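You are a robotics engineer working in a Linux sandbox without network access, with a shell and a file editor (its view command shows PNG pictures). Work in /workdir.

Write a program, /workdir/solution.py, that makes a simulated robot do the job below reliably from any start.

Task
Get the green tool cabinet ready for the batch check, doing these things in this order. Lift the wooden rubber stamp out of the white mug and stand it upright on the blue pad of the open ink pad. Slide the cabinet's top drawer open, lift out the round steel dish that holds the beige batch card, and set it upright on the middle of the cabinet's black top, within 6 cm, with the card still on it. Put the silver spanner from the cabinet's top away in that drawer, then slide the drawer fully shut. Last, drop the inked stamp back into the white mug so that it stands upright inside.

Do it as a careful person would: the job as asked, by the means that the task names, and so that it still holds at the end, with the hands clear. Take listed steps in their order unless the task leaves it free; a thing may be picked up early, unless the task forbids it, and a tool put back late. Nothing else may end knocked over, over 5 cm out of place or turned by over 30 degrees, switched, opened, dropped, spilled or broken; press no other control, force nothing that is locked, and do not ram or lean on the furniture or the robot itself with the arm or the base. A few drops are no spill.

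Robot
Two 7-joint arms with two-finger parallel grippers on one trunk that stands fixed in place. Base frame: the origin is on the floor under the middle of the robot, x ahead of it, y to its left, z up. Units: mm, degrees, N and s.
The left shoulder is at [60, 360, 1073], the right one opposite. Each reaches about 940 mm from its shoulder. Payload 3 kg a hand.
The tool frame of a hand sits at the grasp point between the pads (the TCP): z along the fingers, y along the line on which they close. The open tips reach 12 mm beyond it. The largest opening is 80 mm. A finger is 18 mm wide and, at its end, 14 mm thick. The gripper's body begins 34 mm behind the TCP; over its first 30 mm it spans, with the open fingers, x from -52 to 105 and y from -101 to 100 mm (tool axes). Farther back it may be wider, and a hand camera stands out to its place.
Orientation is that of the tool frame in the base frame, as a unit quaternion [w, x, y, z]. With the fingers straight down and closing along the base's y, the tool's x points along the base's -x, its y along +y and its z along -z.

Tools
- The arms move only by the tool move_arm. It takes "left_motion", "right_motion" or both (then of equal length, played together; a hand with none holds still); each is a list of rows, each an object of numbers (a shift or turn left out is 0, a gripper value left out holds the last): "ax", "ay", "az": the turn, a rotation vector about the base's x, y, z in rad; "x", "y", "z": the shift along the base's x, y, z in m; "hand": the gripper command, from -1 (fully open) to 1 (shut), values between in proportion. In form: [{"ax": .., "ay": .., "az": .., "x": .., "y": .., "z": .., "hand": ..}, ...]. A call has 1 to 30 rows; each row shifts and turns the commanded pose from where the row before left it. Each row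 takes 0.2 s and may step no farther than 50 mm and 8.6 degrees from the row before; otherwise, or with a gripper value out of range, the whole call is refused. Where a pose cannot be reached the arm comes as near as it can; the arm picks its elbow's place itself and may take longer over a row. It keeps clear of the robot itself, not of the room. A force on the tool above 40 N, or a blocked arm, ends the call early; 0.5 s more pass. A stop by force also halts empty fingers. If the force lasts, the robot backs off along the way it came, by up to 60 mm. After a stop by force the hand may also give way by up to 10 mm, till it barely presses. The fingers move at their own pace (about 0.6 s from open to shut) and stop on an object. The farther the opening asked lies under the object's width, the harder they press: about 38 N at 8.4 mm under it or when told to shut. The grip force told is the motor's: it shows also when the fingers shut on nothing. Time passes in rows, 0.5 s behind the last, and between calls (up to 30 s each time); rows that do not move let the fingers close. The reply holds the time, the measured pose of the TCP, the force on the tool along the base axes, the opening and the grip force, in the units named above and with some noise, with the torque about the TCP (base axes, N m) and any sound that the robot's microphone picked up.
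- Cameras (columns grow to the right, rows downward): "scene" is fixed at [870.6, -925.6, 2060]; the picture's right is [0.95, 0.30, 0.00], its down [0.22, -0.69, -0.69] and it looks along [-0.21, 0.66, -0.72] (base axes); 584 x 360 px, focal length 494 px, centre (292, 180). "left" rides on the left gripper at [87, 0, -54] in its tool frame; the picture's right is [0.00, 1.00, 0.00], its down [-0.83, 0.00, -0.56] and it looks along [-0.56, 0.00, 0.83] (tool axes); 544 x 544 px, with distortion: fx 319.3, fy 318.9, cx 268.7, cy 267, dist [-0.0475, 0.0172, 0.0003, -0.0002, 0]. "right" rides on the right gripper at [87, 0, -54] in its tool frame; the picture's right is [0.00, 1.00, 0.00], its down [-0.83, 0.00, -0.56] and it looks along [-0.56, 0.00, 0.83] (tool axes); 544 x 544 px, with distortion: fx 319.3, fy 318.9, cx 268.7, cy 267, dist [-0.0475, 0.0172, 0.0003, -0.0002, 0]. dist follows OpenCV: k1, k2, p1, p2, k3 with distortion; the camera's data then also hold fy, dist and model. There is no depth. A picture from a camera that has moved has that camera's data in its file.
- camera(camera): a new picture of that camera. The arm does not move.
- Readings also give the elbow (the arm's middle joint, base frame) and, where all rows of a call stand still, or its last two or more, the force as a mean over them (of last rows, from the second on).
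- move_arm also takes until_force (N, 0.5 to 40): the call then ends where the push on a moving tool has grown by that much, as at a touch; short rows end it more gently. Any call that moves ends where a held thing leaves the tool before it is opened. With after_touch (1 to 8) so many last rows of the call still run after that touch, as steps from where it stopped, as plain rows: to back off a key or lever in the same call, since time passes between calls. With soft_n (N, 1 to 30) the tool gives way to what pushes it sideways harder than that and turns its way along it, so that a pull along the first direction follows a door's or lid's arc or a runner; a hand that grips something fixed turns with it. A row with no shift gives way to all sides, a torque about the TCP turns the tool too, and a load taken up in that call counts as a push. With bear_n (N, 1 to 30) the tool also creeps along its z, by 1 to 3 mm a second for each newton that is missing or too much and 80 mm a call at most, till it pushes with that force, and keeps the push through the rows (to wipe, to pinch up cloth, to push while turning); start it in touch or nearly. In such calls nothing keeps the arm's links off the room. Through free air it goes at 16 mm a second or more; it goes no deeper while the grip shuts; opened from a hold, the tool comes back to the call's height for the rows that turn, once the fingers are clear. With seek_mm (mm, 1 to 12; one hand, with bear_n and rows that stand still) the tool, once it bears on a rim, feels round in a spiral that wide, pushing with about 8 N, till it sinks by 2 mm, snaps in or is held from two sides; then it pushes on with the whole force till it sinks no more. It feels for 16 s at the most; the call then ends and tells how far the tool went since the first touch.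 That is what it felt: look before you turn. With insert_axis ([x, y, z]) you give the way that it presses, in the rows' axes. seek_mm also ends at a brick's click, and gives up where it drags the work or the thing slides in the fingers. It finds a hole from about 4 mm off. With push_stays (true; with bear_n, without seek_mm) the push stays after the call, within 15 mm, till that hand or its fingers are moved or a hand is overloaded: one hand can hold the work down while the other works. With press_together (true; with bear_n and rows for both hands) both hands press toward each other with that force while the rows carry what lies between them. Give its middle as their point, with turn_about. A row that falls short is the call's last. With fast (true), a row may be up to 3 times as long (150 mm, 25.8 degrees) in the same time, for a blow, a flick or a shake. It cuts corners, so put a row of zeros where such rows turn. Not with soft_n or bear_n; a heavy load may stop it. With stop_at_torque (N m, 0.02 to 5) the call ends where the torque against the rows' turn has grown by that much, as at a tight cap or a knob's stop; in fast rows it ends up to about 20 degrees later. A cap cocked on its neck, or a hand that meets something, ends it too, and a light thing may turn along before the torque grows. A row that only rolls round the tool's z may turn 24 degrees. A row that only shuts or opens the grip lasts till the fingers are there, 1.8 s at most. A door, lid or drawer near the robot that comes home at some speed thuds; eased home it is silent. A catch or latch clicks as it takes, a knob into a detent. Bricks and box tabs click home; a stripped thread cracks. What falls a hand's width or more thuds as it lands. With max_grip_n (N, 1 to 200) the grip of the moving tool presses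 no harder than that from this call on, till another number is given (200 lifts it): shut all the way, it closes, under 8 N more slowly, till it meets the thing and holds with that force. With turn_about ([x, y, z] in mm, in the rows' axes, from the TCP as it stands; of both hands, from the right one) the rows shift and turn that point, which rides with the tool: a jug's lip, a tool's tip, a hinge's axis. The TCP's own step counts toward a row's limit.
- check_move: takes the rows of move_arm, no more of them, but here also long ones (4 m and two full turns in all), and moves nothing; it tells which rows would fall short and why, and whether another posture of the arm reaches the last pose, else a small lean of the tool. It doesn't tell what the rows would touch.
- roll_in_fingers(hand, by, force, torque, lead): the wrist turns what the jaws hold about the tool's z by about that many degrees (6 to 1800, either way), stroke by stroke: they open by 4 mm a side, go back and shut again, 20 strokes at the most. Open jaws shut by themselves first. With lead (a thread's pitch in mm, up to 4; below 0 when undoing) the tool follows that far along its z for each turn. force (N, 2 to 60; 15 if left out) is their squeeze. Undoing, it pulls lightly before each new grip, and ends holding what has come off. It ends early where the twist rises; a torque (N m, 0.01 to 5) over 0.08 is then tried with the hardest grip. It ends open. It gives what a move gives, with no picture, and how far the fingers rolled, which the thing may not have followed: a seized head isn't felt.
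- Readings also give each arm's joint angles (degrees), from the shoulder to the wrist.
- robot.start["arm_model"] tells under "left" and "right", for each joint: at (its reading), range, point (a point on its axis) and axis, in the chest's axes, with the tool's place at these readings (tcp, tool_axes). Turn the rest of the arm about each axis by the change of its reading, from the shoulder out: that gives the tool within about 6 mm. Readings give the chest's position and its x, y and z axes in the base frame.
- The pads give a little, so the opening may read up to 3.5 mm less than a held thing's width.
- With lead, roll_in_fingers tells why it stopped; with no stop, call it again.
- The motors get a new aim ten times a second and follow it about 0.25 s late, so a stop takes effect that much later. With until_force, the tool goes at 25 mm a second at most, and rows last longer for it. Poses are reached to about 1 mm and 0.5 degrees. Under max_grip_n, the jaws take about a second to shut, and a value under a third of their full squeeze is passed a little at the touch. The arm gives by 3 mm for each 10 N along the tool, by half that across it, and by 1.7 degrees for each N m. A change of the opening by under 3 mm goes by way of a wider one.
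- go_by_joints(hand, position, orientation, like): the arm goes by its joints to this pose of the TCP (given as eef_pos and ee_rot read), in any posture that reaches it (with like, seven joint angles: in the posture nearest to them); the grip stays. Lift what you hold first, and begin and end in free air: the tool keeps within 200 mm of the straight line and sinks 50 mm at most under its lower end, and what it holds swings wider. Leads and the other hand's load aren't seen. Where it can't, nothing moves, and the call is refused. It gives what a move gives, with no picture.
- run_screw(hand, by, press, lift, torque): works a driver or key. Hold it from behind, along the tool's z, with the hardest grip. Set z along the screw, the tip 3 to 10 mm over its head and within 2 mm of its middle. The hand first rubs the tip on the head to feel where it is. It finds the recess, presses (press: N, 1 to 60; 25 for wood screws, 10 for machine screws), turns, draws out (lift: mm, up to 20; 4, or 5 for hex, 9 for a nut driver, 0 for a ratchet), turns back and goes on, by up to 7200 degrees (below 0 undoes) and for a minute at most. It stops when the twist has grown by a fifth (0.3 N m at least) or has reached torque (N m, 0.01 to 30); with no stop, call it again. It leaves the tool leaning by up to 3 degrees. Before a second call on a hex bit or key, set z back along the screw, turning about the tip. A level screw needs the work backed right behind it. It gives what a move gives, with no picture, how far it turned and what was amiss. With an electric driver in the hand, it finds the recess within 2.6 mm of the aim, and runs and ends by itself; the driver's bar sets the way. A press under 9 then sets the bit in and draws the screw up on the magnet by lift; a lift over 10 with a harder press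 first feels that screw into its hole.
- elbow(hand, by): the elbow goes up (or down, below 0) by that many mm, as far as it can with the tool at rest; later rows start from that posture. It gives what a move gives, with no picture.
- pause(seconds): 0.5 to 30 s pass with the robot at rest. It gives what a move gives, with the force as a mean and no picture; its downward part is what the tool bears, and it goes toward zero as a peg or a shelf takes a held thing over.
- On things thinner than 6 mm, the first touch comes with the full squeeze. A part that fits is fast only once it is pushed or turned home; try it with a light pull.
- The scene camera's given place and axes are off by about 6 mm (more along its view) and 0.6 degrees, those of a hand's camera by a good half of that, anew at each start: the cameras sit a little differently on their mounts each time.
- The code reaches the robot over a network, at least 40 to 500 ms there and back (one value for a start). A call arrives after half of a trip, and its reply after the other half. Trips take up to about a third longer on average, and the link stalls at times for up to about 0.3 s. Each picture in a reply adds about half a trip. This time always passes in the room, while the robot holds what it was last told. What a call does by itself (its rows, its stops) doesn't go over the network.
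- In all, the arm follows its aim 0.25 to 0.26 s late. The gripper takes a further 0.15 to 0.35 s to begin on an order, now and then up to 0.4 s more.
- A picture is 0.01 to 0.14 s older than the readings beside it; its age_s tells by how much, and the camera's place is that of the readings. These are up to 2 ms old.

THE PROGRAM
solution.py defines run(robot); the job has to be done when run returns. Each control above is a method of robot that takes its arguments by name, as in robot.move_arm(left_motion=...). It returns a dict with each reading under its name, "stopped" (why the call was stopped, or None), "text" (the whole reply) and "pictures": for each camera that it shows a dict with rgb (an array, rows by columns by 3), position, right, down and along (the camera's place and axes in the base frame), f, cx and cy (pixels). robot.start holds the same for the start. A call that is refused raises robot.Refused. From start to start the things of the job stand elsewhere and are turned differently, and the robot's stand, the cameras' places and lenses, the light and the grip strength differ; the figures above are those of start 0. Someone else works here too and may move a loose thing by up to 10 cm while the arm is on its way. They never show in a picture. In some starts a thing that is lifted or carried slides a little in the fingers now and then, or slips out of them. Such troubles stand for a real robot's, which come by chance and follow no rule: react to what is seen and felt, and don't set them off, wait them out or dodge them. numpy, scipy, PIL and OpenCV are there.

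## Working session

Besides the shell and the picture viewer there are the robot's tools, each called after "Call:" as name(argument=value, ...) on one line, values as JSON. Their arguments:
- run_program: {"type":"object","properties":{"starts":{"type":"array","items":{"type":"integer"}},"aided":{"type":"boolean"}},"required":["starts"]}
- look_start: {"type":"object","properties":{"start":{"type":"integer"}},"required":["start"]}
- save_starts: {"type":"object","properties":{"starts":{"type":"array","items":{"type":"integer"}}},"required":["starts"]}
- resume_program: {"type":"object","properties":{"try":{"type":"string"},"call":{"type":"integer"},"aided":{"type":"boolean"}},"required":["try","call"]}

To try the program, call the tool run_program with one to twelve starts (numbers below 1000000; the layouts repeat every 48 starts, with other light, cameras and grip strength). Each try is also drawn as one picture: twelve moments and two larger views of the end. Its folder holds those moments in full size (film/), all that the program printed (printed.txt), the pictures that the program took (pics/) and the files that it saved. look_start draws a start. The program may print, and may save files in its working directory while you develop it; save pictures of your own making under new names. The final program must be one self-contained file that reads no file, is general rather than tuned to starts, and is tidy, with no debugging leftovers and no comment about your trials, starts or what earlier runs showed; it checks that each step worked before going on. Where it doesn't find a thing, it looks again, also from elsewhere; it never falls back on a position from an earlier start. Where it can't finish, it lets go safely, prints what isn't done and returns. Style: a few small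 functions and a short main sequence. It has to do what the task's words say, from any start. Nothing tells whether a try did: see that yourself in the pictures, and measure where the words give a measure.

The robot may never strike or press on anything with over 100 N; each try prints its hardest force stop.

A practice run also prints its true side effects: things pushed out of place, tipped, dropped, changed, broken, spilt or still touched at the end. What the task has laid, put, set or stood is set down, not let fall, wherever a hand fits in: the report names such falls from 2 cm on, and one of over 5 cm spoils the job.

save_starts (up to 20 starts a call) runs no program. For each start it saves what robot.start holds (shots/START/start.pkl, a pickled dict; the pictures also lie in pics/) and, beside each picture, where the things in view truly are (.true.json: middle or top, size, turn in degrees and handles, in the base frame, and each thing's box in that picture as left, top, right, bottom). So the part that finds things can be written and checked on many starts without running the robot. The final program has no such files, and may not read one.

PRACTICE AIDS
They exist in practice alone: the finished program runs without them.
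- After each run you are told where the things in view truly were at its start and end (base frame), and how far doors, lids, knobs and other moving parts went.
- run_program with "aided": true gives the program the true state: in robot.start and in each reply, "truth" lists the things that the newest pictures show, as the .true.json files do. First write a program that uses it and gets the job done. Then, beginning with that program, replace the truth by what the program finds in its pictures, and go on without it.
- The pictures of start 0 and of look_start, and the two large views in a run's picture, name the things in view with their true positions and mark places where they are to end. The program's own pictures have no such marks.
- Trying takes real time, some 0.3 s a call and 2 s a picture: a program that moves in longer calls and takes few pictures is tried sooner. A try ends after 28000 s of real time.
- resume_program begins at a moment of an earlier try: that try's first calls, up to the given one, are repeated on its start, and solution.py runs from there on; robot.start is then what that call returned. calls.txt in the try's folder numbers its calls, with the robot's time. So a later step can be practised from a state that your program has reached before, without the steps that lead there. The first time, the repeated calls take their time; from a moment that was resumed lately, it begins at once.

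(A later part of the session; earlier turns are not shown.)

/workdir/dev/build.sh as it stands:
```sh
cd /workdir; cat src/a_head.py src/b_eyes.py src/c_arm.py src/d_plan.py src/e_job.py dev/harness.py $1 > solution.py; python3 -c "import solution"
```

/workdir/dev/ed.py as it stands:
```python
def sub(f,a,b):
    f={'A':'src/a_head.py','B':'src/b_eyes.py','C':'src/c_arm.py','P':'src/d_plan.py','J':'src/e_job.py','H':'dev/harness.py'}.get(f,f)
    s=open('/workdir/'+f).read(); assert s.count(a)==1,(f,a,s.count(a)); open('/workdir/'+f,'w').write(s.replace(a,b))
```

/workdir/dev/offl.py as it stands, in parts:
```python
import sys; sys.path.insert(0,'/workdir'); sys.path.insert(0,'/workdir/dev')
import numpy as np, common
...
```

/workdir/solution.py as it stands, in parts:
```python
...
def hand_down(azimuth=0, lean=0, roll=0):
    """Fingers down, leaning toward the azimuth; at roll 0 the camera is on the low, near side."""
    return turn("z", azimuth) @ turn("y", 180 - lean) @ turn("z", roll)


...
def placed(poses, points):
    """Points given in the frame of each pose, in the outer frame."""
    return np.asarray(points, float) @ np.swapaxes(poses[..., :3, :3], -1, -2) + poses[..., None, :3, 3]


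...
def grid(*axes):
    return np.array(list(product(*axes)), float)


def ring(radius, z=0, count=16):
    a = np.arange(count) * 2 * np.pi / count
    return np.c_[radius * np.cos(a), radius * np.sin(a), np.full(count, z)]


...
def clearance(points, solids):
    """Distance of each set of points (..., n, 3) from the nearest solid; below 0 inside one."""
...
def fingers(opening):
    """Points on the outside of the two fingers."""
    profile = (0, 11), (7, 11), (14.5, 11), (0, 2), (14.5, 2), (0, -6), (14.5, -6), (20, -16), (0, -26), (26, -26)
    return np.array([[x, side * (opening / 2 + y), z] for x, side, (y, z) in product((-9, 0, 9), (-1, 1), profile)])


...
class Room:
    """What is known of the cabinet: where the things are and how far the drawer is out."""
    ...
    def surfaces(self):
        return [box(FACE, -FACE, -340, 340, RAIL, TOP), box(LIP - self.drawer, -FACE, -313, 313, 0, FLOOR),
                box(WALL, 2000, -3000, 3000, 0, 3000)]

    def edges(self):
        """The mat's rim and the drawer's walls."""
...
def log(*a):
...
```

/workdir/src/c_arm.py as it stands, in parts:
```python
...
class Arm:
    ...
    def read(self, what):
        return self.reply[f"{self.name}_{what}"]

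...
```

View /tmp/m.png

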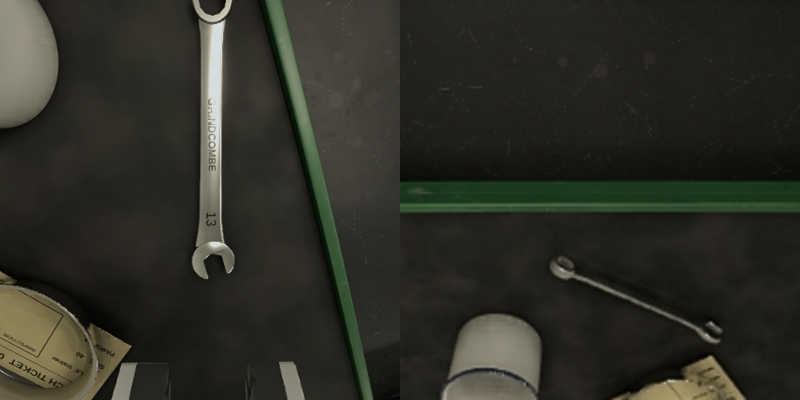

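```bash
cd /workdir; cat > /tmp/e4.py <<'E'
import sys; sys.path.insert(0,'dev')
from ed import sub
sub('P','width=(6, 19), sag=22','width=(6, 16), sag=22')
sub('P','grid(range(-48, 49, 12), (0, 180), (0, 12, 25), (0, 180))','grid(range(-48, 37, 12), (0, 180), (0, 12, 25), (0, 180))')
E
python3 /tmp/e4.py; sh dev/build.sh; cat > /tmp/hk.py <<'E'
import sys; sys.path.insert(0,'/workdir/dev')
from offl import *
from solution import *
# dense hand model
def boxpts(x,y,z,s=6): return grid(*[np.linspace(a,b,max(2,int((b-a)/s)+1)) for a,b in (x,y,z)])
def shell(p): return p[((p==p.min(0))|(p==p.max(0))).sum(1)>=2]
H=np.vstack([shell(boxpts((-19,19),(-100,100),(-50,-34))),shell(boxpts((-26,26),(-100,100),(-95,-65))),shell(boxpts((-52,-27),(-15,15),(-83,-45))),shell(boxpts((72,109),(-15,15),(-83,-49))),ring(45,-105,24),ring(60,-135,24),ring(48,-170,24),ring(48,-150,24)])
for out in (174,190):
  room=Room(); room.drawer=out; solids=room.edges()+room.surfaces(); res=[]
  for az,lean,roll,op in grid(range(0,91,10),range(20,76,5),range(0,360,15),(0,80)):
    R=hand_down(az,lean,roll); f=placed(R,fingers(op)); tips=f[fingers(op)[:,2]==11]
    k=tips[:,0]-3*tips[:,2]; tip=tips[k.argmax()] if op else tips[tips[:,2].argmin()]
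    P=np.vstack([placed(R,H),f])-tip
    xs=np.arange(-250,-150,3.); 
    c=clearance(P[None]+np.c_[xs,np.full(len(xs),-200),np.full(len(xs),878)][:,None],solids)
    if (c>2).any(): res.append((xs[c>2].max(),az,lean,roll,op))
  print(out,sorted(res)[-6:])
E
python3 /tmp/hk.py | sed 's/np.float64//g'
```

```text
174 [((-208.0), (30.0), (65.0), (195.0), (80.0)), ((-205.0), (20.0), (60.0), (195.0), (80.0)), ((-202.0), (10.0), (60.0), (180.0), (80.0)), ((-199.0), (20.0), (65.0), (195.0), (80.0)), ((-184.0), (10.0), (70.0), (180.0), (80.0)), ((-184.0), (30.0), (75.0), (195.0), (80.0))]
190 [((-196.0), (30.0), (70.0), (195.0), (80.0)), ((-193.0), (20.0), (70.0), (180.0), (80.0)), ((-193.0), (20.0), (70.0), (195.0), (80.0)), ((-187.0), (20.0), (75.0), (195.0), (80.0)), ((-184.0), (10.0), (70.0), (180.0), (80.0)), ((-184.0), (30.0), (75.0), (195.0), (80.0))]
```

```bash
cd /workdir; cat > dev/final.sh <<'E'
cd /workdir; cat src/a_head.py src/b_eyes.py src/c_arm.py src/d_plan.py src/e_job.py | grep -v '^ *log(' | python3 -c "
import sys,re; print(re.sub(r'\n{4,}','\n\n\n',sys.stdin.read()).rstrip())" > solution.py; python3 -c "import solution"; wc solution.py; grep -n "log(" solution.py | grep -v np.log
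E
sh dev/final.sh; python3 -m pyflakes solution.py 2>&1 | head; awk 'length>125' solution.py | wc -l; awk '{print length}' solution.py | sort -n | tail -3; python3 - <<'E'
import ast,re
s=open('/workdir/solution.py').read(); t=ast.parse(s)
names=[n.name for n in ast.walk(t) if isinstance(n,(ast.FunctionDef,ast.ClassDef))]+[x.id for n in t.body if isinstance(n,ast.Assign) for tt in n.targets for x in ast.walk(tt) if isinstance(x,ast.Name)]
print([n for n in names if len(re.findall(r'\b'+n+r'\b',s))<2])
print(sorted([(n.end_lineno-n.lineno+1,n.name) for n in ast.walk(t) if isinstance(n,ast.FunctionDef)])[-8:])
E
```

```text
 1258  8469 66646 solution.py
python3.13: No module named pyflakes
14
133
136
148
['run']
[(20, 'fly'), (21, 'places'), (22, 'matcher'), (22, 'nudges'), (22, 'pick'), (23, 'search'), (23, 'shove'), (24, 'bring')]
```

Call:
run_program(starts=[480,481,482,483,484,485,486,487,488,489,490,491])

```text
start 480: the program ran to its end; ended at 391 s after 171 calls; force stops 0; side effects: none; picture: runs/024_start480/film.png
truly, at the start (base frame, mm): rubber stamp middle [875.0, -45.0, 1003.0], turned 45.0 degrees; ink pad top [627.0, 349.0, 974.0], turned -160.0 degrees; top tool cabinet drawer middle [685.0, 49.0, 872.0], slid to 0.0 (shut 0.0, open 375.0); tool cabinet top top [755.0, 119.0, 960.0], turned -45.0 degrees; spanner middle [742.0, -94.0, 964.0], turned -62.0 degrees; enamel mug middle [885.0, -34.0, 1000.0], turned 45.0 degrees
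truly, at the end (base frame, mm): rubber stamp middle [877.0, -42.0, 1003.0], turned -30.0 degrees; ink pad top [627.0, 349.0, 974.0], turned -160.0 degrees; top tool cabinet drawer middle [685.0, 49.0, 872.0], slid to -0.0 (shut 0.0, open 375.0); steel parts dish middle [758.0, 115.0, 977.0], turned 124.0 degrees; tool cabinet top top [755.0, 119.0, 960.0], turned -45.0 degrees; enamel mug middle [887.0, -32.0, 1000.0], turned 46.0 degrees
truly, parts that move: top tool cabinet drawer slides from 0 (shut) to 375 (open) mm: 0 at the start, 0 to 365.3 on the way, -0 at the end; second tool cabinet drawer slides from 0 (shut) to 375 (open) mm: 0 at the start, 0 to 0 on the way, 0 at the end; third tool cabinet drawer slides from 0 (shut) to 375 (open) mm: 0 at the start, 0 to 0 on the way, 0 at the end; fourth tool cabinet drawer slides from 0 (shut) to 375 (open) mm: 0 at the start, 0 to 0 on the way, 0 at the end

start 481: the program ran to its end; ended at 381 s after 160 calls; force stops 0; side effects: none; picture: runs/024_start481/film.png
truly, at the start (base frame, mm): rubber stamp middle [790.0, -300.0, 1003.0], turned 0.0 degrees; ink pad top [916.0, 38.0, 974.0], turned -76.0 degrees; top tool cabinet drawer middle [719.0, -100.0, 872.0], slid to 0.0 (shut 0.0, open 375.0); tool cabinet top top [818.0, -100.0, 960.0], turned -90.0 degrees; spanner middle [723.0, 41.0, 964.0], turned -11.0 degrees; enamel mug middle [805.0, -300.0, 1000.0], turned 0.0 degrees
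truly, at the end (base frame, mm): rubber stamp middle [788.0, -298.0, 1003.0], turned 0.0 degrees; ink pad top [916.0, 39.0, 974.0], turned -76.0 degrees; top tool cabinet drawer middle [719.0, -100.0, 872.0], slid to -0.0 (shut 0.0, open 375.0); steel parts dish middle [814.0, -100.0, 977.0], turned 80.0 degrees; tool cabinet top top [818.0, -100.0, 960.0], turned -90.0 degrees; enamel mug middle [805.0, -299.0, 1000.0], turned 0.0 degrees
truly, parts that move: top tool cabinet drawer slides from 0 (shut) to 375 (open) mm: 0 at the start, 0 to 366.1 on the way, -0 at the end; second tool cabinet drawer slides from 0 (shut) to 375 (open) mm: 0 at the start, 0 to 0 on the way, 0 at the end; third tool cabinet drawer slides from 0 (shut) to 375 (open) mm: 0 at the start, 0 to 0 on the way, 0 at the end; fourth tool cabinet drawer slides from 0 (shut) to 375 (open) mm: 0 at the start, 0 to 0 on the way, 0 at the end

start 482: the program ran to its end; ended at 366 s after 162 calls; force stops 0; side effects: none; picture: runs/024_start482/film.png
truly, at the start (base frame, mm): rubber stamp middle [761.0, -200.0, 1003.0], turned 0.0 degrees; ink pad top [918.0, 220.0, 974.0], turned 60.0 degrees; top tool cabinet drawer middle [769.0, 0.0, 872.0], slid to 0.0 (shut 0.0, open 375.0); tool cabinet top top [868.0, 0.0, 960.0], turned -90.0 degrees; spanner middle [711.0, 13.0, 964.0], turned 127.0 degrees; enamel mug middle [776.0, -200.0, 1000.0], turned 0.0 degrees
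truly, at the end (base frame, mm): rubber stamp middle [761.0, -200.0, 1003.0], turned 0.0 degrees; ink pad top [918.0, 220.0, 974.0], turned 60.0 degrees; top tool cabinet drawer middle [769.0, 0.0, 872.0], slid to 0.0 (shut 0.0, open 375.0); steel parts dish middle [869.0, 4.0, 977.0], turned 23.0 degrees; tool cabinet top top [868.0, 0.0, 960.0], turned -90.0 degrees; enamel mug middle [776.0, -201.0, 1000.0], turned 0.0 degrees; rubber mallet middle [420.0, -778.0, 929.0], turned 85.0 degrees
truly, parts that move: top tool cabinet drawer slides from 0 (shut) to 375 (open) mm: 0 at the start, 0 to 363.4 on the way, 0 at the end; second tool cabinet drawer slides from 0 (shut) to 375 (open) mm: 0 at the start, 0 to 0 on the way, 0 at the end; third tool cabinet drawer slides from 0 (shut) to 375 (open) mm: 0 at the start, 0 to 0 on the way, 0 at the end; fourth tool cabinet drawer slides from 0 (shut) to 375 (open) mm: 0 at the start, 0 to 0 on the way, 0 at the end

start 483: the program ran to its end; ended at 304 s after 142 calls; force stops 0; side effects: none; picture: runs/024_start483/film.png
truly, at the start (base frame, mm): rubber stamp middle [808.0, -300.0, 1003.0], turned 0.0 degrees; ink pad top [717.0, 37.0, 974.0], turned 66.0 degrees; top tool cabinet drawer middle [719.0, -100.0, 872.0], slid to 0.0 (shut 0.0, open 375.0); tool cabinet top top [818.0, -100.0, 960.0], turned -90.0 degrees; spanner middle [723.0, -145.0, 964.0], turned 83.0 degrees; enamel mug middle [823.0, -300.0, 1000.0], turned 0.0 degrees
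truly, at the end (base frame, mm): rubber stamp middle [807.0, -300.0, 1003.0], turned 46.0 degrees; ink pad top [717.0, 38.0, 974.0], turned 66.0 degrees; top tool cabinet drawer middle [719.0, -100.0, 872.0], slid to -0.0 (shut 0.0, open 375.0); steel parts dish middle [815.0, -101.0, 977.0], turned -102.0 degrees; tool cabinet top top [818.0, -100.0, 960.0], turned -90.0 degrees; spanner middle [782.0, -99.0, 856.0], turned 1.0 degrees; enamel mug middle [822.0, -300.0, 1000.0], turned 0.0 degrees
truly, parts that move: top tool cabinet drawer slides from 0 (shut) to 375 (open) mm: 0 at the start, 0 to 366.9 on the way, -0 at the end; second tool cabinet drawer slides from 0 (shut) to 375 (open) mm: 0 at the start, 0 to 0 on the way, 0 at the end; third tool cabinet drawer slides from 0 (shut) to 375 (open) mm: 0 at the start, 0 to 0 on the way, 0 at the end; fourth tool cabinet drawer slides from 0 (shut) to 375 (open) mm: 0 at the start, 0 to 0 on the way, 0 at the end

start 484: the program ran to its end; ended at 255 s after 117 calls; force stops 0; side effects: none; picture: runs/024_start484/film.png
truly, at the start (base frame, mm): rubber stamp middle [703.0, -200.0, 1003.0], turned 0.0 degrees; ink pad top [846.0, 178.0, 974.0], turned 126.0 degrees; top tool cabinet drawer middle [719.0, 0.0, 872.0], slid to 0.0 (shut 0.0, open 375.0); tool cabinet top top [818.0, 0.0, 960.0], turned -90.0 degrees; spanner middle [687.0, -97.0, 964.0], turned -6.0 degrees; enamel mug middle [718.0, -200.0, 1000.0], turned 0.0 degrees
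truly, at the end (base frame, mm): rubber stamp middle [705.0, -200.0, 1003.0], turned -59.0 degrees; ink pad top [847.0, 178.0, 974.0], turned 126.0 degrees; top tool cabinet drawer middle [719.0, 0.0, 872.0], slid to 0.0 (shut 0.0, open 375.0); steel parts dish middle [817.0, 2.0, 977.0], turned 159.0 degrees; tool cabinet top top [818.0, 0.0, 960.0], turned -90.0 degrees; enamel mug middle [720.0, -200.0, 1000.0], turned 1.0 degrees
truly, parts that move: top tool cabinet drawer slides from 0 (shut) to 375 (open) mm: 0 at the start, 0 to 363.1 on the way, 0 at the end; second tool cabinet drawer slides from 0 (shut) to 375 (open) mm: 0 at the start, 0 to 0 on the way, 0 at the end; third tool cabinet drawer slides from 0 (shut) to 375 (open) mm: 0 at the start, 0 to 0 on the way, 0 at the end; fourth tool cabinet drawer slides from 0 (shut) to 375 (open) mm: 0 at the start, 0 to 0 on the way, 0 at the end

start 485: the program ran to its end; ended at 408 s after 196 calls; force stops 0; side effects: none; picture: runs/024_start485/film.png
truly, at the start (base frame, mm): rubber stamp middle [786.0, -200.0, 1003.0], turned 0.0 degrees; ink pad top [811.0, 241.0, 974.0], turned -180.0 degrees; top tool cabinet drawer middle [719.0, 0.0, 872.0], slid to 0.0 (shut 0.0, open 375.0); tool cabinet top top [818.0, 0.0, 960.0], turned -90.0 degrees; spanner middle [656.0, -120.0, 964.0], turned -101.0 degrees; enamel mug middle [801.0, -200.0, 1000.0], turned 0.0 degrees
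truly, at the end (base frame, mm): rubber stamp middle [791.0, -192.0, 1003.0], turned 29.0 degrees; ink pad top [811.0, 241.0, 974.0], turned -180.0 degrees; top tool cabinet drawer middle [719.0, 0.0, 872.0], slid to -0.0 (shut 0.0, open 375.0); steel parts dish middle [816.0, 2.0, 977.0], turned -179.0 degrees; tool cabinet top top [818.0, 0.0, 960.0], turned -90.0 degrees; enamel mug middle [807.0, -195.0, 1000.0], turned -2.0 degrees
truly, parts that move: top tool cabinet drawer slides from 0 (shut) to 375 (open) mm: 0 at the start, 0 to 365.8 on the way, -0 at the end; second tool cabinet drawer slides from 0 (shut) to 375 (open) mm: 0 at the start, 0 to 0 on the way, 0 at the end; third tool cabinet drawer slides from 0 (shut) to 375 (open) mm: 0 at the start, 0 to 0 on the way, 0 at the end; fourth tool cabinet drawer slides from 0 (shut) to 375 (open) mm: 0 at the start, 0 to 0 on the way, 0 at the end

start 486: the program ran to its end; ended at 288 s after 120 calls; force stops 0; side effects: none; picture: runs/024_start486/film.png
truly, at the start (base frame, mm): rubber stamp middle [800.0, -250.0, 1003.0], turned 0.0 degrees; ink pad top [726.0, 115.0, 974.0], turned -111.0 degrees; top tool cabinet drawer middle [719.0, -50.0, 872.0], slid to 0.0 (shut 0.0, open 375.0); tool cabinet top top [818.0, -50.0, 960.0], turned -90.0 degrees; spanner middle [642.0, -77.0, 964.0], turned -110.0 degrees; enamel mug middle [815.0, -250.0, 1000.0], turned 0.0 degrees; ink pad middle [760.0, 102.0, 968.0], turned -111.0 degrees
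truly, at the end (base frame, mm): rubber stamp middle [804.0, -249.0, 1003.0], turned 5.0 degrees; top tool cabinet drawer middle [719.0, -50.0, 872.0], slid to -0.0 (shut 0.0, open 375.0); steel parts dish middle [815.0, -50.0, 977.0], turned -157.0 degrees; tool cabinet top top [818.0, -50.0, 960.0], turned -90.0 degrees; spanner middle [784.0, -48.0, 856.0], turned 1.0 degrees; enamel mug middle [818.0, -249.0, 1000.0], turned 5.0 degrees
truly, parts that move: top tool cabinet drawer slides from 0 (shut) to 375 (open) mm: 0 at the start, 0 to 365.5 on the way, -0 at the end; second tool cabinet drawer slides from 0 (shut) to 375 (open) mm: 0 at the start, 0 to 0 on the way, 0 at the end; third tool cabinet drawer slides from 0 (shut) to 375 (open) mm: 0 at the start, 0 to 0 on the way, 0 at the end; fourth tool cabinet drawer slides from 0 (shut) to 375 (open) mm: 0 at the start, 0 to 0 on the way, 0 at the end

start 487: the program ran to its end; ended at 325 s after 158 calls; force stops 0; side effects: none; picture: runs/024_start487/film.png
truly, at the start (base frame, mm): rubber stamp middle [850.0, -68.0, 1003.0], turned 0.0 degrees; ink pad top [880.0, 235.0, 974.0], turned -24.0 degrees; top tool cabinet drawer middle [819.0, 50.0, 872.0], slid to 0.0 (shut 0.0, open 375.0); tool cabinet top top [918.0, 50.0, 960.0], turned -90.0 degrees; spanner middle [748.0, 164.0, 964.0], turned 78.0 degrees; enamel mug middle [865.0, -68.0, 1000.0], turned 0.0 degrees
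truly, at the end (base frame, mm): rubber stamp middle [856.0, -65.0, 1003.0], turned -51.0 degrees; ink pad top [880.0, 235.0, 974.0], turned -24.0 degrees; top tool cabinet drawer middle [819.0, 50.0, 872.0], slid to -0.0 (shut 0.0, open 375.0); steel parts dish middle [916.0, 52.0, 977.0], turned 22.0 degrees; tool cabinet top top [918.0, 50.0, 960.0], turned -90.0 degrees; enamel mug middle [867.0, -68.0, 1000.0], turned -1.0 degrees; rubber mallet middle [470.0, -728.0, 929.0], turned 85.0 degrees
truly, parts that move: top tool cabinet drawer slides from 0 (shut) to 375 (open) mm: 0 at the start, 0 to 364.8 on the way, -0 at the end; second tool cabinet drawer slides from 0 (shut) to 375 (open) mm: 0 at the start, 0 to 0 on the way, 0 at the end; third tool cabinet drawer slides from 0 (shut) to 375 (open) mm: 0 at the start, 0 to 0 on the way, 0 at the end; fourth tool cabinet drawer slides from 0 (shut) to 375 (open) mm: 0 at the start, 0 to 0 on the way, 0 at the end

start 488: the program ran to its end; ended at 328 s after 141 calls; force stops 0; side effects: none; picture: runs/024_start488/film.png
truly, at the start (base frame, mm): rubber stamp middle [750.0, -278.0, 1003.0], turned 0.0 degrees; ink pad top [716.0, 117.0, 974.0], turned 90.0 degrees; top tool cabinet drawer middle [719.0, -50.0, 872.0], slid to 0.0 (shut 0.0, open 375.0); tool cabinet top top [818.0, -50.0, 960.0], turned -90.0 degrees; spanner middle [625.0, -89.0, 964.0], turned 87.0 degrees; enamel mug middle [765.0, -278.0, 1000.0], turned 0.0 degrees; ink pad middle [680.0, 117.0, 968.0], turned 90.0 degrees
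truly, at the end (base frame, mm): rubber stamp middle [750.0, -277.0, 1003.0], turned -156.0 degrees; top tool cabinet drawer middle [719.0, -50.0, 872.0], slid to -0.0 (shut 0.0, open 375.0); steel parts dish middle [819.0, -47.0, 977.0], turned 5.0 degrees; spanner middle [784.0, -49.0, 856.0], turned 1.0 degrees; enamel mug middle [766.0, -277.0, 1000.0], turned 0.0 degrees
truly, parts that move: top tool cabinet drawer slides from 0 (shut) to 375 (open) mm: 0 at the start, 0 to 363.6 on the way, -0 at the end; second tool cabinet drawer slides from 0 (shut) to 375 (open) mm: 0 at the start, 0 to 0 on the way, 0 at the end; third tool cabinet drawer slides from 0 (shut) to 375 (open) mm: 0 at the start, 0 to 0 on the way, 0 at the end; fourth tool cabinet drawer slides from 0 (shut) to 375 (open) mm: 0 at the start, 0 to 0 on the way, 0 at the end

start 489: the program ran to its end; ended at 326 s after 161 calls; force stops 0; side effects: none; picture: runs/024_start489/film.png
truly, at the start (base frame, mm): rubber stamp middle [850.0, -192.0, 1003.0], turned 0.0 degrees; ink pad top [831.0, 191.0, 974.0], turned 88.0 degrees; top tool cabinet drawer middle [819.0, 50.0, 872.0], slid to 0.0 (shut 0.0, open 375.0); tool cabinet top top [918.0, 50.0, 960.0], turned -90.0 degrees; spanner middle [738.0, -10.0, 964.0], turned 70.0 degrees; enamel mug middle [865.0, -192.0, 1000.0], turned 0.0 degrees; ink pad middle [795.0, 192.0, 968.0], turned 88.0 degrees
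truly, at the end (base frame, mm): rubber stamp middle [850.0, -192.0, 1003.0], turned 165.0 degrees; ink pad top [831.0, 191.0, 974.0], turned 88.0 degrees; top tool cabinet drawer middle [819.0, 50.0, 872.0], slid to -0.0 (shut 0.0, open 375.0); steel parts dish middle [893.0, 50.0, 977.0], turned -156.0 degrees; tool cabinet top top [918.0, 50.0, 960.0], turned -90.0 degrees; enamel mug middle [865.0, -192.0, 1000.0], turned 0.0 degrees; rubber mallet middle [470.0, -728.0, 929.0], turned 85.0 degrees
truly, parts that move: top tool cabinet drawer slides from 0 (shut) to 375 (open) mm: 0 at the start, 0 to 368.3 on the way, -0 at the end; second tool cabinet drawer slides from 0 (shut) to 375 (open) mm: 0 at the start, 0 to 0 on the way, 0 at the end; third tool cabinet drawer slides from 0 (shut) to 375 (open) mm: 0 at the start, 0 to 0 on the way, 0 at the end; fourth tool cabinet drawer slides from 0 (shut) to 375 (open) mm: 0 at the start, 0 to 0 on the way, 0 at the end

start 490: the program ran to its end; ended at 371 s after 152 calls; force stops 0; side effects: none; picture: runs/024_start490/film.png
truly, at the start (base frame, mm): rubber stamp middle [717.0, 414.0, 1003.0], turned 45.0 degrees; ink pad top [433.0, 681.0, 974.0], turned -144.0 degrees; top tool cabinet drawer middle [579.0, 508.0, 872.0], slid to 0.0 (shut 0.0, open 375.0); tool cabinet top top [649.0, 578.0, 960.0], turned -45.0 degrees; spanner middle [529.0, 438.0, 964.0], turned 134.0 degrees; enamel mug middle [728.0, 425.0, 1000.0], turned 45.0 degrees; ink pad middle [454.0, 652.0, 968.0], turned -144.0 degrees
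truly, at the end (base frame, mm): rubber stamp middle [719.0, 415.0, 1003.0], turned 44.0 degrees; ink pad top [433.0, 681.0, 974.0], turned -144.0 degrees; top tool cabinet drawer middle [579.0, 508.0, 872.0], slid to -0.0 (shut 0.0, open 375.0); steel parts dish middle [645.0, 577.0, 977.0], turned 47.0 degrees; tool cabinet top top [649.0, 578.0, 960.0], turned -45.0 degrees; enamel mug middle [728.0, 425.0, 1000.0], turned 45.0 degrees; ink pad middle [454.0, 652.0, 968.0], turned -144.0 degrees; batch card middle [645.0, 577.0, 974.0], turned 47.0 degrees; green sole unit middle [458.0, -670.0, 921.0], turned 135.0 degrees
truly, parts that move: top tool cabinet drawer slides from 0 (shut) to 375 (open) mm: 0 at the start, 0 to 216.2 on the way, -0 at the end; second tool cabinet drawer slides from 0 (shut) to 375 (open) mm: 0 at the start, 0 to 0 on the way, 0 at the end; third tool cabinet drawer slides from 0 (shut) to 375 (open) mm: 0 at the start, 0 to 0 on the way, 0 at the end; fourth tool cabinet drawer slides from 0 (shut) to 375 (open) mm: 0 at the start, 0 to 0 on the way, 0 at the end

start 491: the program ran to its end; ended at 360 s after 165 calls; force stops 0; side effects: none; picture: runs/024_start491/film.png
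truly, at the start (base frame, mm): rubber stamp middle [750.0, -190.0, 1003.0], turned 0.0 degrees; ink pad top [977.0, 207.0, 974.0], turned 168.0 degrees; top tool cabinet drawer middle [719.0, -50.0, 872.0], slid to 0.0 (shut 0.0, open 375.0); tool cabinet top top [818.0, -50.0, 960.0], turned -90.0 degrees; spanner middle [709.0, 108.0, 964.0], turned -84.0 degrees; enamel mug middle [765.0, -190.0, 1000.0], turned 0.0 degrees
truly, at the end (base frame, mm): rubber stamp middle [751.0, -189.0, 1003.0], turned 0.0 degrees; ink pad top [976.0, 207.0, 974.0], turned 168.0 degrees; top tool cabinet drawer middle [719.0, -50.0, 872.0], slid to -0.0 (shut 0.0, open 375.0); steel parts dish middle [821.0, -49.0, 977.0], turned -140.0 degrees; tool cabinet top top [818.0, -50.0, 960.0], turned -90.0 degrees; enamel mug middle [765.0, -190.0, 1000.0], turned 0.0 degrees
truly, parts that move: top tool cabinet drawer slides from 0 (shut) to 375 (open) mm: 0 at the start, 0 to 361.1 on the way, -0 at the end; second tool cabinet drawer slides from 0 (shut) to 375 (open) mm: 0 at the start, 0 to 0 on the way, 0 at the end; third tool cabinet drawer slides from 0 (shut) to 375 (open) mm: 0 at the start, 0 to 0 on the way, 0 at the end; fourth tool cabinet drawer slides from 0 (shut) to 375 (open) mm: 0 at the start, 0 to 0 on the way, 0 at the end
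```

```bash
cd /workdir; cp solution.py dev/pure_v1.py; cat runs/024_*/printed.txt | head; head -5 runs/024_start485/calls.txt | cut -c1-200; grep -c . runs/024_start485/calls.txt; grep -il "left the tool" runs/024_*/calls.txt
```

```text
1 4.0 s go_by_joints
2 6.1 s go_by_joints
3 6.2 s camera
4 9.1 s go_by_joints
5 12.4 s go_by_joints
196
```

View /workdir/runs/024_start485/film.png

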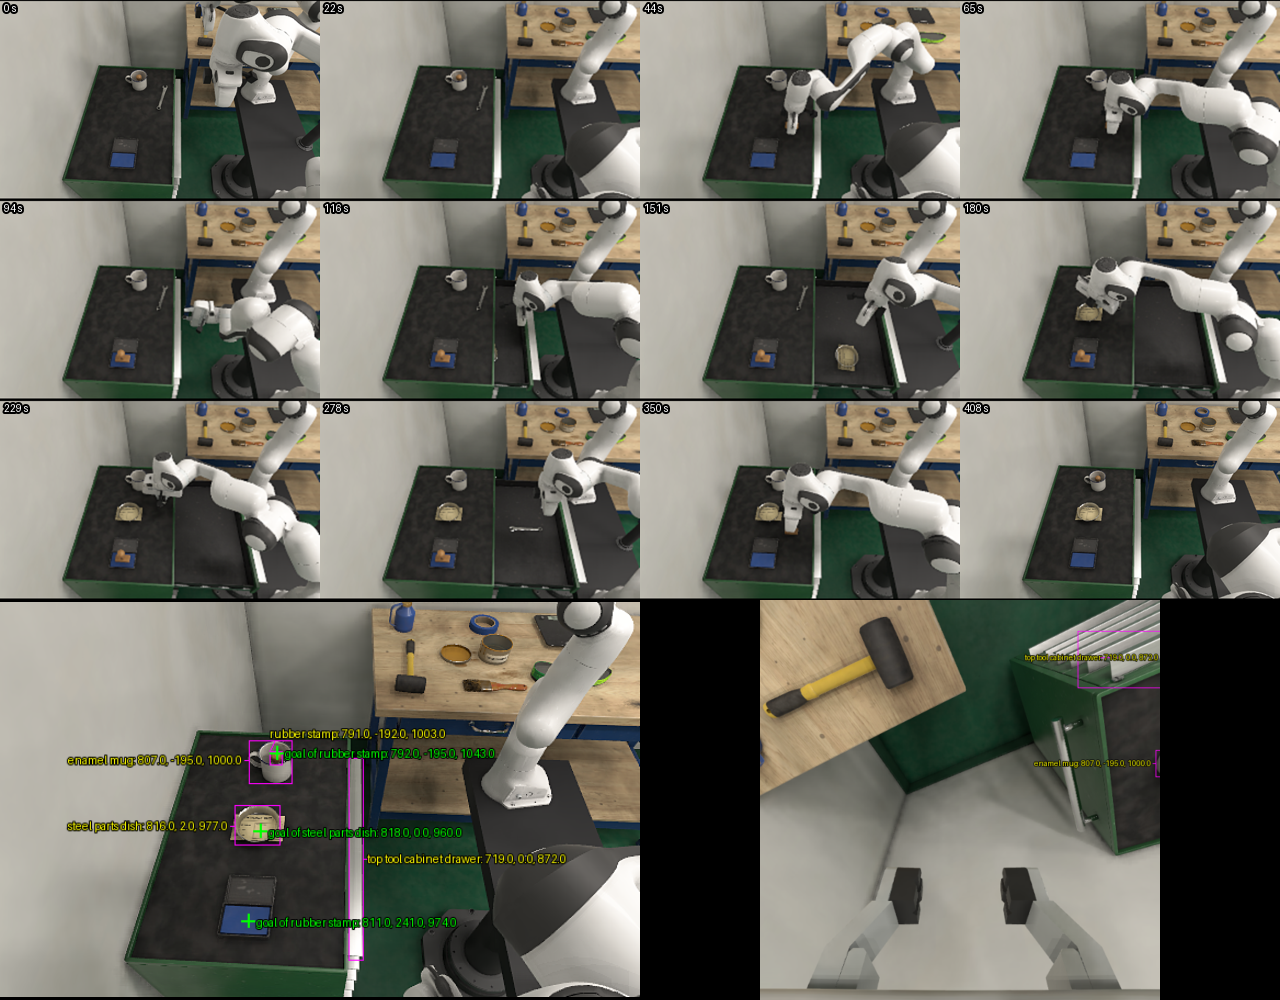

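```bash
cd /workdir; sh dev/build.sh
```

```text
(no output)
```

Call:
run_program(starts=[60,61,62,63,64,65,66,67,68,69,70,72], aided=true)

```text
start 60: the program ran to its end; ended at 391 s after 171 calls; force stops 0; side effects: none; picture: runs/025_start60/film.png
truly, at the start (base frame, mm): rubber stamp middle [800.0, -164.0, 1003.0], turned 0.0 degrees; ink pad top [854.0, 156.0, 974.0], turned 93.0 degrees; top tool cabinet drawer middle [769.0, 0.0, 872.0], slid to 0.0 (shut 0.0, open 375.0); tool cabinet top top [868.0, 0.0, 960.0], turned -90.0 degrees; spanner middle [673.0, -42.0, 964.0], turned -82.0 degrees; enamel mug middle [815.0, -164.0, 1000.0], turned 0.0 degrees; ink pad middle [818.0, 154.0, 968.0], turned 93.0 degrees
truly, at the end (base frame, mm): rubber stamp middle [801.0, -164.0, 1003.0], turned 1.0 degrees; ink pad top [854.0, 156.0, 974.0], turned 93.0 degrees; top tool cabinet drawer middle [769.0, 0.0, 872.0], slid to -0.0 (shut 0.0, open 375.0); steel parts dish middle [871.0, 2.0, 977.0], turned -96.0 degrees; tool cabinet top top [868.0, 0.0, 960.0], turned -90.0 degrees; enamel mug middle [815.0, -164.0, 1000.0], turned 0.0 degrees; rubber mallet middle [420.0, -778.0, 929.0], turned 85.0 degrees
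truly, parts that move: top tool cabinet drawer slides from 0 (shut) to 375 (open) mm: 0 at the start, 0 to 361.4 on the way, -0 at the end; second tool cabinet drawer slides from 0 (shut) to 375 (open) mm: 0 at the start, 0 to 0 on the way, 0 at the end; third tool cabinet drawer slides from 0 (shut) to 375 (open) mm: 0 at the start, 0 to 0 on the way, 0 at the end; fourth tool cabinet drawer slides from 0 (shut) to 375 (open) mm: 0 at the start, 0 to 0 on the way, 0 at the end

start 61: the program ran to its end; ended at 409 s after 180 calls; force stops 0; side effects: none; picture: runs/025_start61/film.png
truly, at the start (base frame, mm): rubber stamp middle [850.0, -191.0, 1003.0], turned 0.0 degrees; ink pad top [862.0, 254.0, 974.0], turned -25.0 degrees; top tool cabinet drawer middle [819.0, 50.0, 872.0], slid to 0.0 (shut 0.0, open 375.0); tool cabinet top top [918.0, 50.0, 960.0], turned -90.0 degrees; spanner middle [790.0, 46.0, 964.0], turned -63.0 degrees; enamel mug middle [865.0, -191.0, 1000.0], turned 0.0 degrees
truly, at the end (base frame, mm): rubber stamp middle [847.0, -179.0, 1003.0], turned -134.0 degrees; ink pad top [862.0, 254.0, 974.0], turned -25.0 degrees; top tool cabinet drawer middle [819.0, 50.0, 872.0], slid to -0.0 (shut 0.0, open 375.0); steel parts dish middle [918.0, 47.0, 977.0], turned -176.0 degrees; tool cabinet top top [918.0, 50.0, 960.0], turned -90.0 degrees; enamel mug middle [865.0, -181.0, 1000.0], turned -1.0 degrees; rubber mallet middle [470.0, -728.0, 929.0], turned 85.0 degrees
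truly, parts that move: top tool cabinet drawer slides from 0 (shut) to 375 (open) mm: 0 at the start, 0 to 365.3 on the way, -0 at the end; second tool cabinet drawer slides from 0 (shut) to 375 (open) mm: 0 at the start, 0 to 0 on the way, 0 at the end; third tool cabinet drawer slides from 0 (shut) to 375 (open) mm: 0 at the start, 0 to 0 on the way, 0 at the end

start 62: the program ran to its end; ended at 394 s after 159 calls; force stops 0; side effects: none; picture: runs/025_start62/film.png
truly, at the start (base frame, mm): rubber stamp middle [750.0, -199.0, 1003.0], turned 0.0 degrees; ink pad top [889.0, 229.0, 974.0], turned -178.0 degrees; top tool cabinet drawer middle [719.0, -50.0, 872.0], slid to 0.0 (shut 0.0, open 375.0); tool cabinet top top [818.0, -50.0, 960.0], turned -90.0 degrees; spanner middle [635.0, -58.0, 964.0], turned 99.0 degrees; enamel mug middle [765.0, -199.0, 1000.0], turned 0.0 degrees; ink pad middle [890.0, 193.0, 968.0], turned -178.0 degrees
truly, at the end (base frame, mm): rubber stamp middle [750.0, -201.0, 1003.0], turned 0.0 degrees; ink pad top [889.0, 229.0, 974.0], turned -178.0 degrees; top tool cabinet drawer middle [719.0, -50.0, 872.0], slid to -0.0 (shut 0.0, open 375.0); steel parts dish middle [819.0, -49.0, 977.0], turned 36.0 degrees; tool cabinet top top [818.0, -50.0, 960.0], turned -90.0 degrees; enamel mug middle [765.0, -200.0, 1000.0], turned 0.0 degrees
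truly, parts that move: top tool cabinet drawer slides from 0 (shut) to 375 (open) mm: 0 at the start, 0 to 364.1 on the way, -0 at the end; second tool cabinet drawer slides from 0 (shut) to 375 (open) mm: 0 at the start, 0 to 0 on the way, 0 at the end; third tool cabinet drawer slides from 0 (shut) to 375 (open) mm: 0 at the start, 0 to 0 on the way, 0 at the end; fourth tool cabinet drawer slides from 0 (shut) to 375 (open) mm: 0 at the start, 0 to 0 on the way, 0 at the end

start 63: the program ran to its end; ended at 394 s after 178 calls; force stops 0; side effects: none; picture: runs/025_start63/film.png
truly, at the start (base frame, mm): rubber stamp middle [776.0, -150.0, 1003.0], turned 0.0 degrees; ink pad top [938.0, 318.0, 974.0], turned 114.0 degrees; top tool cabinet drawer middle [719.0, 50.0, 872.0], slid to 0.0 (shut 0.0, open 375.0); tool cabinet top top [818.0, 50.0, 960.0], turned -90.0 degrees; spanner middle [647.0, 0.0, 964.0], turned -110.0 degrees; enamel mug middle [791.0, -150.0, 1000.0], turned 0.0 degrees
truly, at the end (base frame, mm): rubber stamp middle [778.0, -149.0, 1003.0], turned 0.0 degrees; ink pad top [938.0, 318.0, 974.0], turned 114.0 degrees; top tool cabinet drawer middle [719.0, 50.0, 872.0], slid to -0.0 (shut 0.0, open 375.0); steel parts dish middle [819.0, 51.0, 977.0], turned 44.0 degrees; tool cabinet top top [818.0, 50.0, 960.0], turned -90.0 degrees; enamel mug middle [791.0, -150.0, 1000.0], turned 0.0 degrees; rubber mallet middle [370.0, -728.0, 929.0], turned 85.0 degrees
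truly, parts that move: top tool cabinet drawer slides from 0 (shut) to 375 (open) mm: 0 at the start, 0 to 363.1 on the way, -0 at the end; second tool cabinet drawer slides from 0 (shut) to 375 (open) mm: 0 at the start, 0 to 0 on the way, 0 at the end; third tool cabinet drawer slides from 0 (shut) to 375 (open) mm: 0 at the start, 0 to 0 on the way, 0 at the end; fourth tool cabinet drawer slides from 0 (shut) to 375 (open) mm: 0 at the start, 0 to 0 on the way, 0 at the end

start 64: the program ran to its end; ended at 281 s after 125 calls; force stops 0; side effects: none; picture: runs/025_start64/film.png
truly, at the start (base frame, mm): rubber stamp middle [750.0, -118.0, 1003.0], turned 0.0 degrees; ink pad top [859.0, 206.0, 974.0], turned -36.0 degrees; top tool cabinet drawer middle [719.0, 0.0, 872.0], slid to 0.0 (shut 0.0, open 375.0); tool cabinet top top [818.0, 0.0, 960.0], turned -90.0 degrees; spanner middle [679.0, 219.0, 964.0], turned -154.0 degrees; enamel mug middle [765.0, -118.0, 1000.0], turned 0.0 degrees
truly, at the end (base frame, mm): rubber stamp middle [752.0, -119.0, 1003.0], turned -45.0 degrees; ink pad top [859.0, 205.0, 974.0], turned -36.0 degrees; top tool cabinet drawer middle [719.0, 0.0, 872.0], slid to -0.0 (shut 0.0, open 375.0); steel parts dish middle [817.0, 4.0, 977.0], turned 20.0 degrees; tool cabinet top top [818.0, 0.0, 960.0], turned -90.0 degrees; enamel mug middle [765.0, -118.0, 1000.0], turned 0.0 degrees
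truly, parts that move: top tool cabinet drawer slides from 0 (shut) to 375 (open) mm: 0 at the start, 0 to 365.8 on the way, -0 at the end; second tool cabinet drawer slides from 0 (shut) to 375 (open) mm: 0 at the start, 0 to 0 on the way, 0 at the end; third tool cabinet drawer slides from 0 (shut) to 375 (open) mm: 0 at the start, 0 to 0 on the way, 0 at the end; fourth tool cabinet drawer slides from 0 (shut) to 375 (open) mm: 0 at the start, 0 to 0 on the way, 0 at the end

start 65: the program ran to its end; ended at 261 s after 122 calls; force stops 0; side effects: none; picture: runs/025_start65/film.png
truly, at the start (base frame, mm): rubber stamp middle [714.0, -200.0, 1003.0], turned 0.0 degrees; ink pad top [718.0, 246.0, 974.0], turned -101.0 degrees; top tool cabinet drawer middle [719.0, 0.0, 872.0], slid to 0.0 (shut 0.0, open 375.0); tool cabinet top top [818.0, 0.0, 960.0], turned -90.0 degrees; spanner middle [637.0, -9.0, 964.0], turned -109.0 degrees; enamel mug middle [729.0, -200.0, 1000.0], turned 0.0 degrees; ink pad middle [754.0, 239.0, 968.0], turned -101.0 degrees
truly, at the end (base frame, mm): rubber stamp middle [717.0, -200.0, 1003.0], turned 107.0 degrees; ink pad top [718.0, 246.0, 974.0], turned -101.0 degrees; top tool cabinet drawer middle [719.0, 0.0, 872.0], slid to -0.0 (shut 0.0, open 375.0); steel parts dish middle [816.0, 0.0, 977.0], turned 39.0 degrees; tool cabinet top top [818.0, 0.0, 960.0], turned -90.0 degrees; enamel mug middle [731.0, -199.0, 1000.0], turned 2.0 degrees
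truly, parts that move: top tool cabinet drawer slides from 0 (shut) to 375 (open) mm: 0 at the start, 0 to 365.6 on the way, -0 at the end; second tool cabinet drawer slides from 0 (shut) to 375 (open) mm: 0 at the start, 0 to 0 on the way, 0 at the end; third tool cabinet drawer slides from 0 (shut) to 375 (open) mm: 0 at the start, 0 to 0 on the way, 0 at the end; fourth tool cabinet drawer slides from 0 (shut) to 375 (open) mm: 0 at the start, 0 to 0 on the way, 0 at the end

start 66: the program ran to its end; ended at 385 s after 176 calls; force stops 1, the hardest at 40 N; side effects: none; picture: runs/025_start66/film.png
truly, at the start (base frame, mm): rubber stamp middle [747.0, -200.0, 1003.0], turned 0.0 degrees; ink pad top [817.0, 153.0, 974.0], turned -79.0 degrees; top tool cabinet drawer middle [769.0, 0.0, 872.0], slid to 0.0 (shut 0.0, open 375.0); tool cabinet top top [868.0, 0.0, 960.0], turned -90.0 degrees; spanner middle [667.0, -30.0, 964.0], turned 90.0 degrees; enamel mug middle [762.0, -200.0, 1000.0], turned 0.0 degrees; ink pad middle [853.0, 160.0, 968.0], turned -79.0 degrees
truly, at the end (base frame, mm): rubber stamp middle [746.0, -199.0, 1003.0], turned -74.0 degrees; ink pad top [817.0, 153.0, 974.0], turned -79.0 degrees; top tool cabinet drawer middle [769.0, 0.0, 872.0], slid to -0.0 (shut 0.0, open 375.0); steel parts dish middle [865.0, -4.0, 977.0], turned -142.0 degrees; tool cabinet top top [868.0, 0.0, 960.0], turned -90.0 degrees; enamel mug middle [761.0, -201.0, 1000.0], turned 0.0 degrees; rubber mallet middle [420.0, -778.0, 929.0], turned 85.0 degrees
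truly, parts that move: top tool cabinet drawer slides from 0 (shut) to 375 (open) mm: 0 at the start, 0 to 366.9 on the way, -0 at the end; second tool cabinet drawer slides from 0 (shut) to 375 (open) mm: 0 at the start, 0 to 0 on the way, 0 at the end; third tool cabinet drawer slides from 0 (shut) to 375 (open) mm: 0 at the start, 0 to 0 on the way, 0 at the end; fourth tool cabinet drawer slides from 0 (shut) to 375 (open) mm: 0 at the start, 0 to 0 on the way, 0 at the end

start 67: the program ran to its end; ended at 257 s after 125 calls; force stops 0; side effects: none; picture: runs/025_start67/film.png
truly, at the start (base frame, mm): rubber stamp middle [791.0, 340.0, 1003.0], turned 45.0 degrees; ink pad top [706.0, 738.0, 974.0], turned 117.0 degrees; top tool cabinet drawer middle [685.0, 402.0, 872.0], slid to 0.0 (shut 0.0, open 375.0); tool cabinet top top [755.0, 472.0, 960.0], turned -45.0 degrees; spanner middle [668.0, 527.0, 964.0], turned 41.0 degrees; enamel mug middle [802.0, 351.0, 1000.0], turned 45.0 degrees
truly, at the end (base frame, mm): rubber stamp middle [790.0, 342.0, 1003.0], turned 44.0 degrees; ink pad top [706.0, 738.0, 974.0], turned 117.0 degrees; top tool cabinet drawer middle [685.0, 402.0, 872.0], slid to -0.0 (shut 0.0, open 375.0); steel parts dish middle [751.0, 474.0, 977.0], turned -135.0 degrees; tool cabinet top top [755.0, 472.0, 960.0], turned -45.0 degrees; enamel mug middle [803.0, 351.0, 1000.0], turned 44.0 degrees
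truly, parts that move: top tool cabinet drawer slides from 0 (shut) to 375 (open) mm: 0 at the start, 0 to 369 on the way, -0 at the end; second tool cabinet drawer slides from 0 (shut) to 375 (open) mm: 0 at the start, 0 to 0 on the way, 0 at the end; third tool cabinet drawer slides from 0 (shut) to 375 (open) mm: 0 at the start, 0 to 0 on the way, 0 at the end; fourth tool cabinet drawer slides from 0 (shut) to 375 (open) mm: 0 at the start, 0 to 0 on the way, 0 at the end

start 68: the program ran to its end; ended at 354 s after 162 calls; force stops 0; side effects: none; picture: runs/025_start68/film.png
truly, at the start (base frame, mm): rubber stamp middle [898.0, -50.0, 1003.0], turned 45.0 degrees; ink pad top [815.0, 305.0, 974.0], turned 101.0 degrees; top tool cabinet drawer middle [756.0, 49.0, 872.0], slid to 0.0 (shut 0.0, open 375.0); tool cabinet top top [826.0, 119.0, 960.0], turned -45.0 degrees; spanner middle [583.0, 160.0, 964.0], turned 121.0 degrees; enamel mug middle [909.0, -39.0, 1000.0], turned 45.0 degrees; ink pad middle [780.0, 298.0, 968.0], turned 101.0 degrees
truly, at the end (base frame, mm): rubber stamp middle [901.0, -49.0, 1003.0], turned -31.0 degrees; ink pad top [815.0, 305.0, 974.0], turned 101.0 degrees; top tool cabinet drawer middle [756.0, 49.0, 872.0], slid to -0.0 (shut 0.0, open 375.0); steel parts dish middle [824.0, 119.0, 977.0], turned 88.0 degrees; tool cabinet top top [826.0, 119.0, 960.0], turned -45.0 degrees; enamel mug middle [908.0, -38.0, 1000.0], turned 46.0 degrees
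truly, parts that move: top tool cabinet drawer slides from 0 (shut) to 375 (open) mm: 0 at the start, 0 to 367 on the way, -0 at the end; second tool cabinet drawer slides from 0 (shut) to 375 (open) mm: 0 at the start, 0 to 0 on the way, 0 at the end; third tool cabinet drawer slides from 0 (shut) to 375 (open) mm: 0 at the start, 0 to 0 on the way, 0 at the end; fourth tool cabinet drawer slides from 0 (shut) to 375 (open) mm: 0 at the start, 0 to 0 on the way, 0 at the end

start 69: the program ran to its end; ended at 339 s after 158 calls; force stops 0; side effects: none; picture: runs/025_start69/film.png
truly, at the start (base frame, mm): rubber stamp middle [744.0, -250.0, 1003.0], turned 0.0 degrees; ink pad top [933.0, 94.0, 974.0], turned 28.0 degrees; top tool cabinet drawer middle [769.0, -50.0, 872.0], slid to 0.0 (shut 0.0, open 375.0); tool cabinet top top [868.0, -50.0, 960.0], turned -90.0 degrees; spanner middle [736.0, 36.0, 964.0], turned -85.0 degrees; enamel mug middle [759.0, -250.0, 1000.0], turned 0.0 degrees
truly, at the end (base frame, mm): rubber stamp middle [746.0, -249.0, 1003.0], turned 0.0 degrees; top tool cabinet drawer middle [769.0, -50.0, 872.0], slid to -0.0 (shut 0.0, open 375.0); steel parts dish middle [864.0, -48.0, 977.0], turned -80.0 degrees; tool cabinet top top [868.0, -50.0, 960.0], turned -90.0 degrees; enamel mug middle [759.0, -249.0, 1000.0], turned 0.0 degrees
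truly, parts that move: top tool cabinet drawer slides from 0 (shut) to 375 (open) mm: 0 at the start, 0 to 364.2 on the way, -0 at the end; second tool cabinet drawer slides from 0 (shut) to 375 (open) mm: 0 at the start, 0 to 0 on the way, 0 at the end; third tool cabinet drawer slides from 0 (shut) to 375 (open) mm: 0 at the start, 0 to 0 on the way, 0 at the end; fourth tool cabinet drawer slides from 0 (shut) to 375 (open) mm: 0 at the start, 0 to 0 on the way, 0 at the end

start 70: the program ran to its end; ended at 271 s after 118 calls; force stops 0; side effects: none; picture: runs/025_start70/film.png
truly, at the start (base frame, mm): rubber stamp middle [820.0, 312.0, 1003.0], turned 45.0 degrees; ink pad top [606.0, 658.0, 974.0], turned -114.0 degrees; top tool cabinet drawer middle [685.0, 402.0, 872.0], slid to 0.0 (shut 0.0, open 375.0); tool cabinet top top [755.0, 472.0, 960.0], turned -45.0 degrees; spanner middle [639.0, 412.0, 964.0], turned 153.0 degrees; enamel mug middle [830.0, 322.0, 1000.0], turned 45.0 degrees; ink pad middle [639.0, 643.0, 968.0], turned -114.0 degrees
truly, at the end (base frame, mm): rubber stamp middle [821.0, 311.0, 1003.0], turned 46.0 degrees; ink pad top [606.0, 658.0, 974.0], turned -114.0 degrees; top tool cabinet drawer middle [685.0, 402.0, 872.0], slid to -0.0 (shut 0.0, open 375.0); steel parts dish middle [754.0, 475.0, 977.0], turned 44.0 degrees; tool cabinet top top [755.0, 472.0, 960.0], turned -45.0 degrees; enamel mug middle [830.0, 322.0, 1000.0], turned 45.0 degrees; ink pad middle [639.0, 644.0, 968.0], turned -114.0 degrees
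truly, parts that move: top tool cabinet drawer slides from 0 (shut) to 375 (open) mm: 0 at the start, 0 to 363.2 on the way, -0 at the end; second tool cabinet drawer slides from 0 (shut) to 375 (open) mm: 0 at the start, 0 to 0 on the way, 0 at the end; third tool cabinet drawer slides from 0 (shut) to 375 (open) mm: 0 at the start, 0 to 0 on the way, 0 at the end; fourth tool cabinet drawer slides from 0 (shut) to 375 (open) mm: 0 at the start, 0 to 0 on the way, 0 at the end

start 72: the program ran to its end; ended at 342 s after 161 calls; force stops 0; side effects: none; picture: runs/025_start72/film.png
truly, at the start (base frame, mm): rubber stamp middle [875.0, -97.0, 1003.0], turned 45.0 degrees; ink pad top [692.0, 338.0, 974.0], turned 38.0 degrees; top tool cabinet drawer middle [685.0, 49.0, 872.0], slid to 0.0 (shut 0.0, open 375.0); tool cabinet top top [755.0, 119.0, 960.0], turned -45.0 degrees; spanner middle [581.0, 113.0, 964.0], turned 60.0 degrees; enamel mug middle [885.0, -86.0, 1000.0], turned 45.0 degrees; ink pad middle [670.0, 367.0, 968.0], turned 38.0 degrees
truly, at the end (base frame, mm): rubber stamp middle [877.0, -95.0, 1003.0], turned 150.0 degrees; ink pad top [692.0, 338.0, 974.0], turned 38.0 degrees; top tool cabinet drawer middle [685.0, 49.0, 872.0], slid to -0.0 (shut 0.0, open 375.0); steel parts dish middle [753.0, 120.0, 977.0], turned 45.0 degrees; tool cabinet top top [755.0, 119.0, 960.0], turned -45.0 degrees; enamel mug middle [887.0, -85.0, 1000.0], turned 45.0 degrees
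truly, parts that move: top tool cabinet drawer slides from 0 (shut) to 375 (open) mm: 0 at the start, 0 to 363.1 on the way, -0 at the end; second tool cabinet drawer slides from 0 (shut) to 375 (open) mm: 0 at the start, 0 to 0 on the way, 0 at the end; third tool cabinet drawer slides from 0 (shut) to 375 (open) mm: 0 at the start, 0 to 0 on the way, 0 at the end; fourth tool cabinet drawer slides from 0 (shut) to 375 (open) mm: 0 at the start, 0 to 0 on the way, 0 at the end
```

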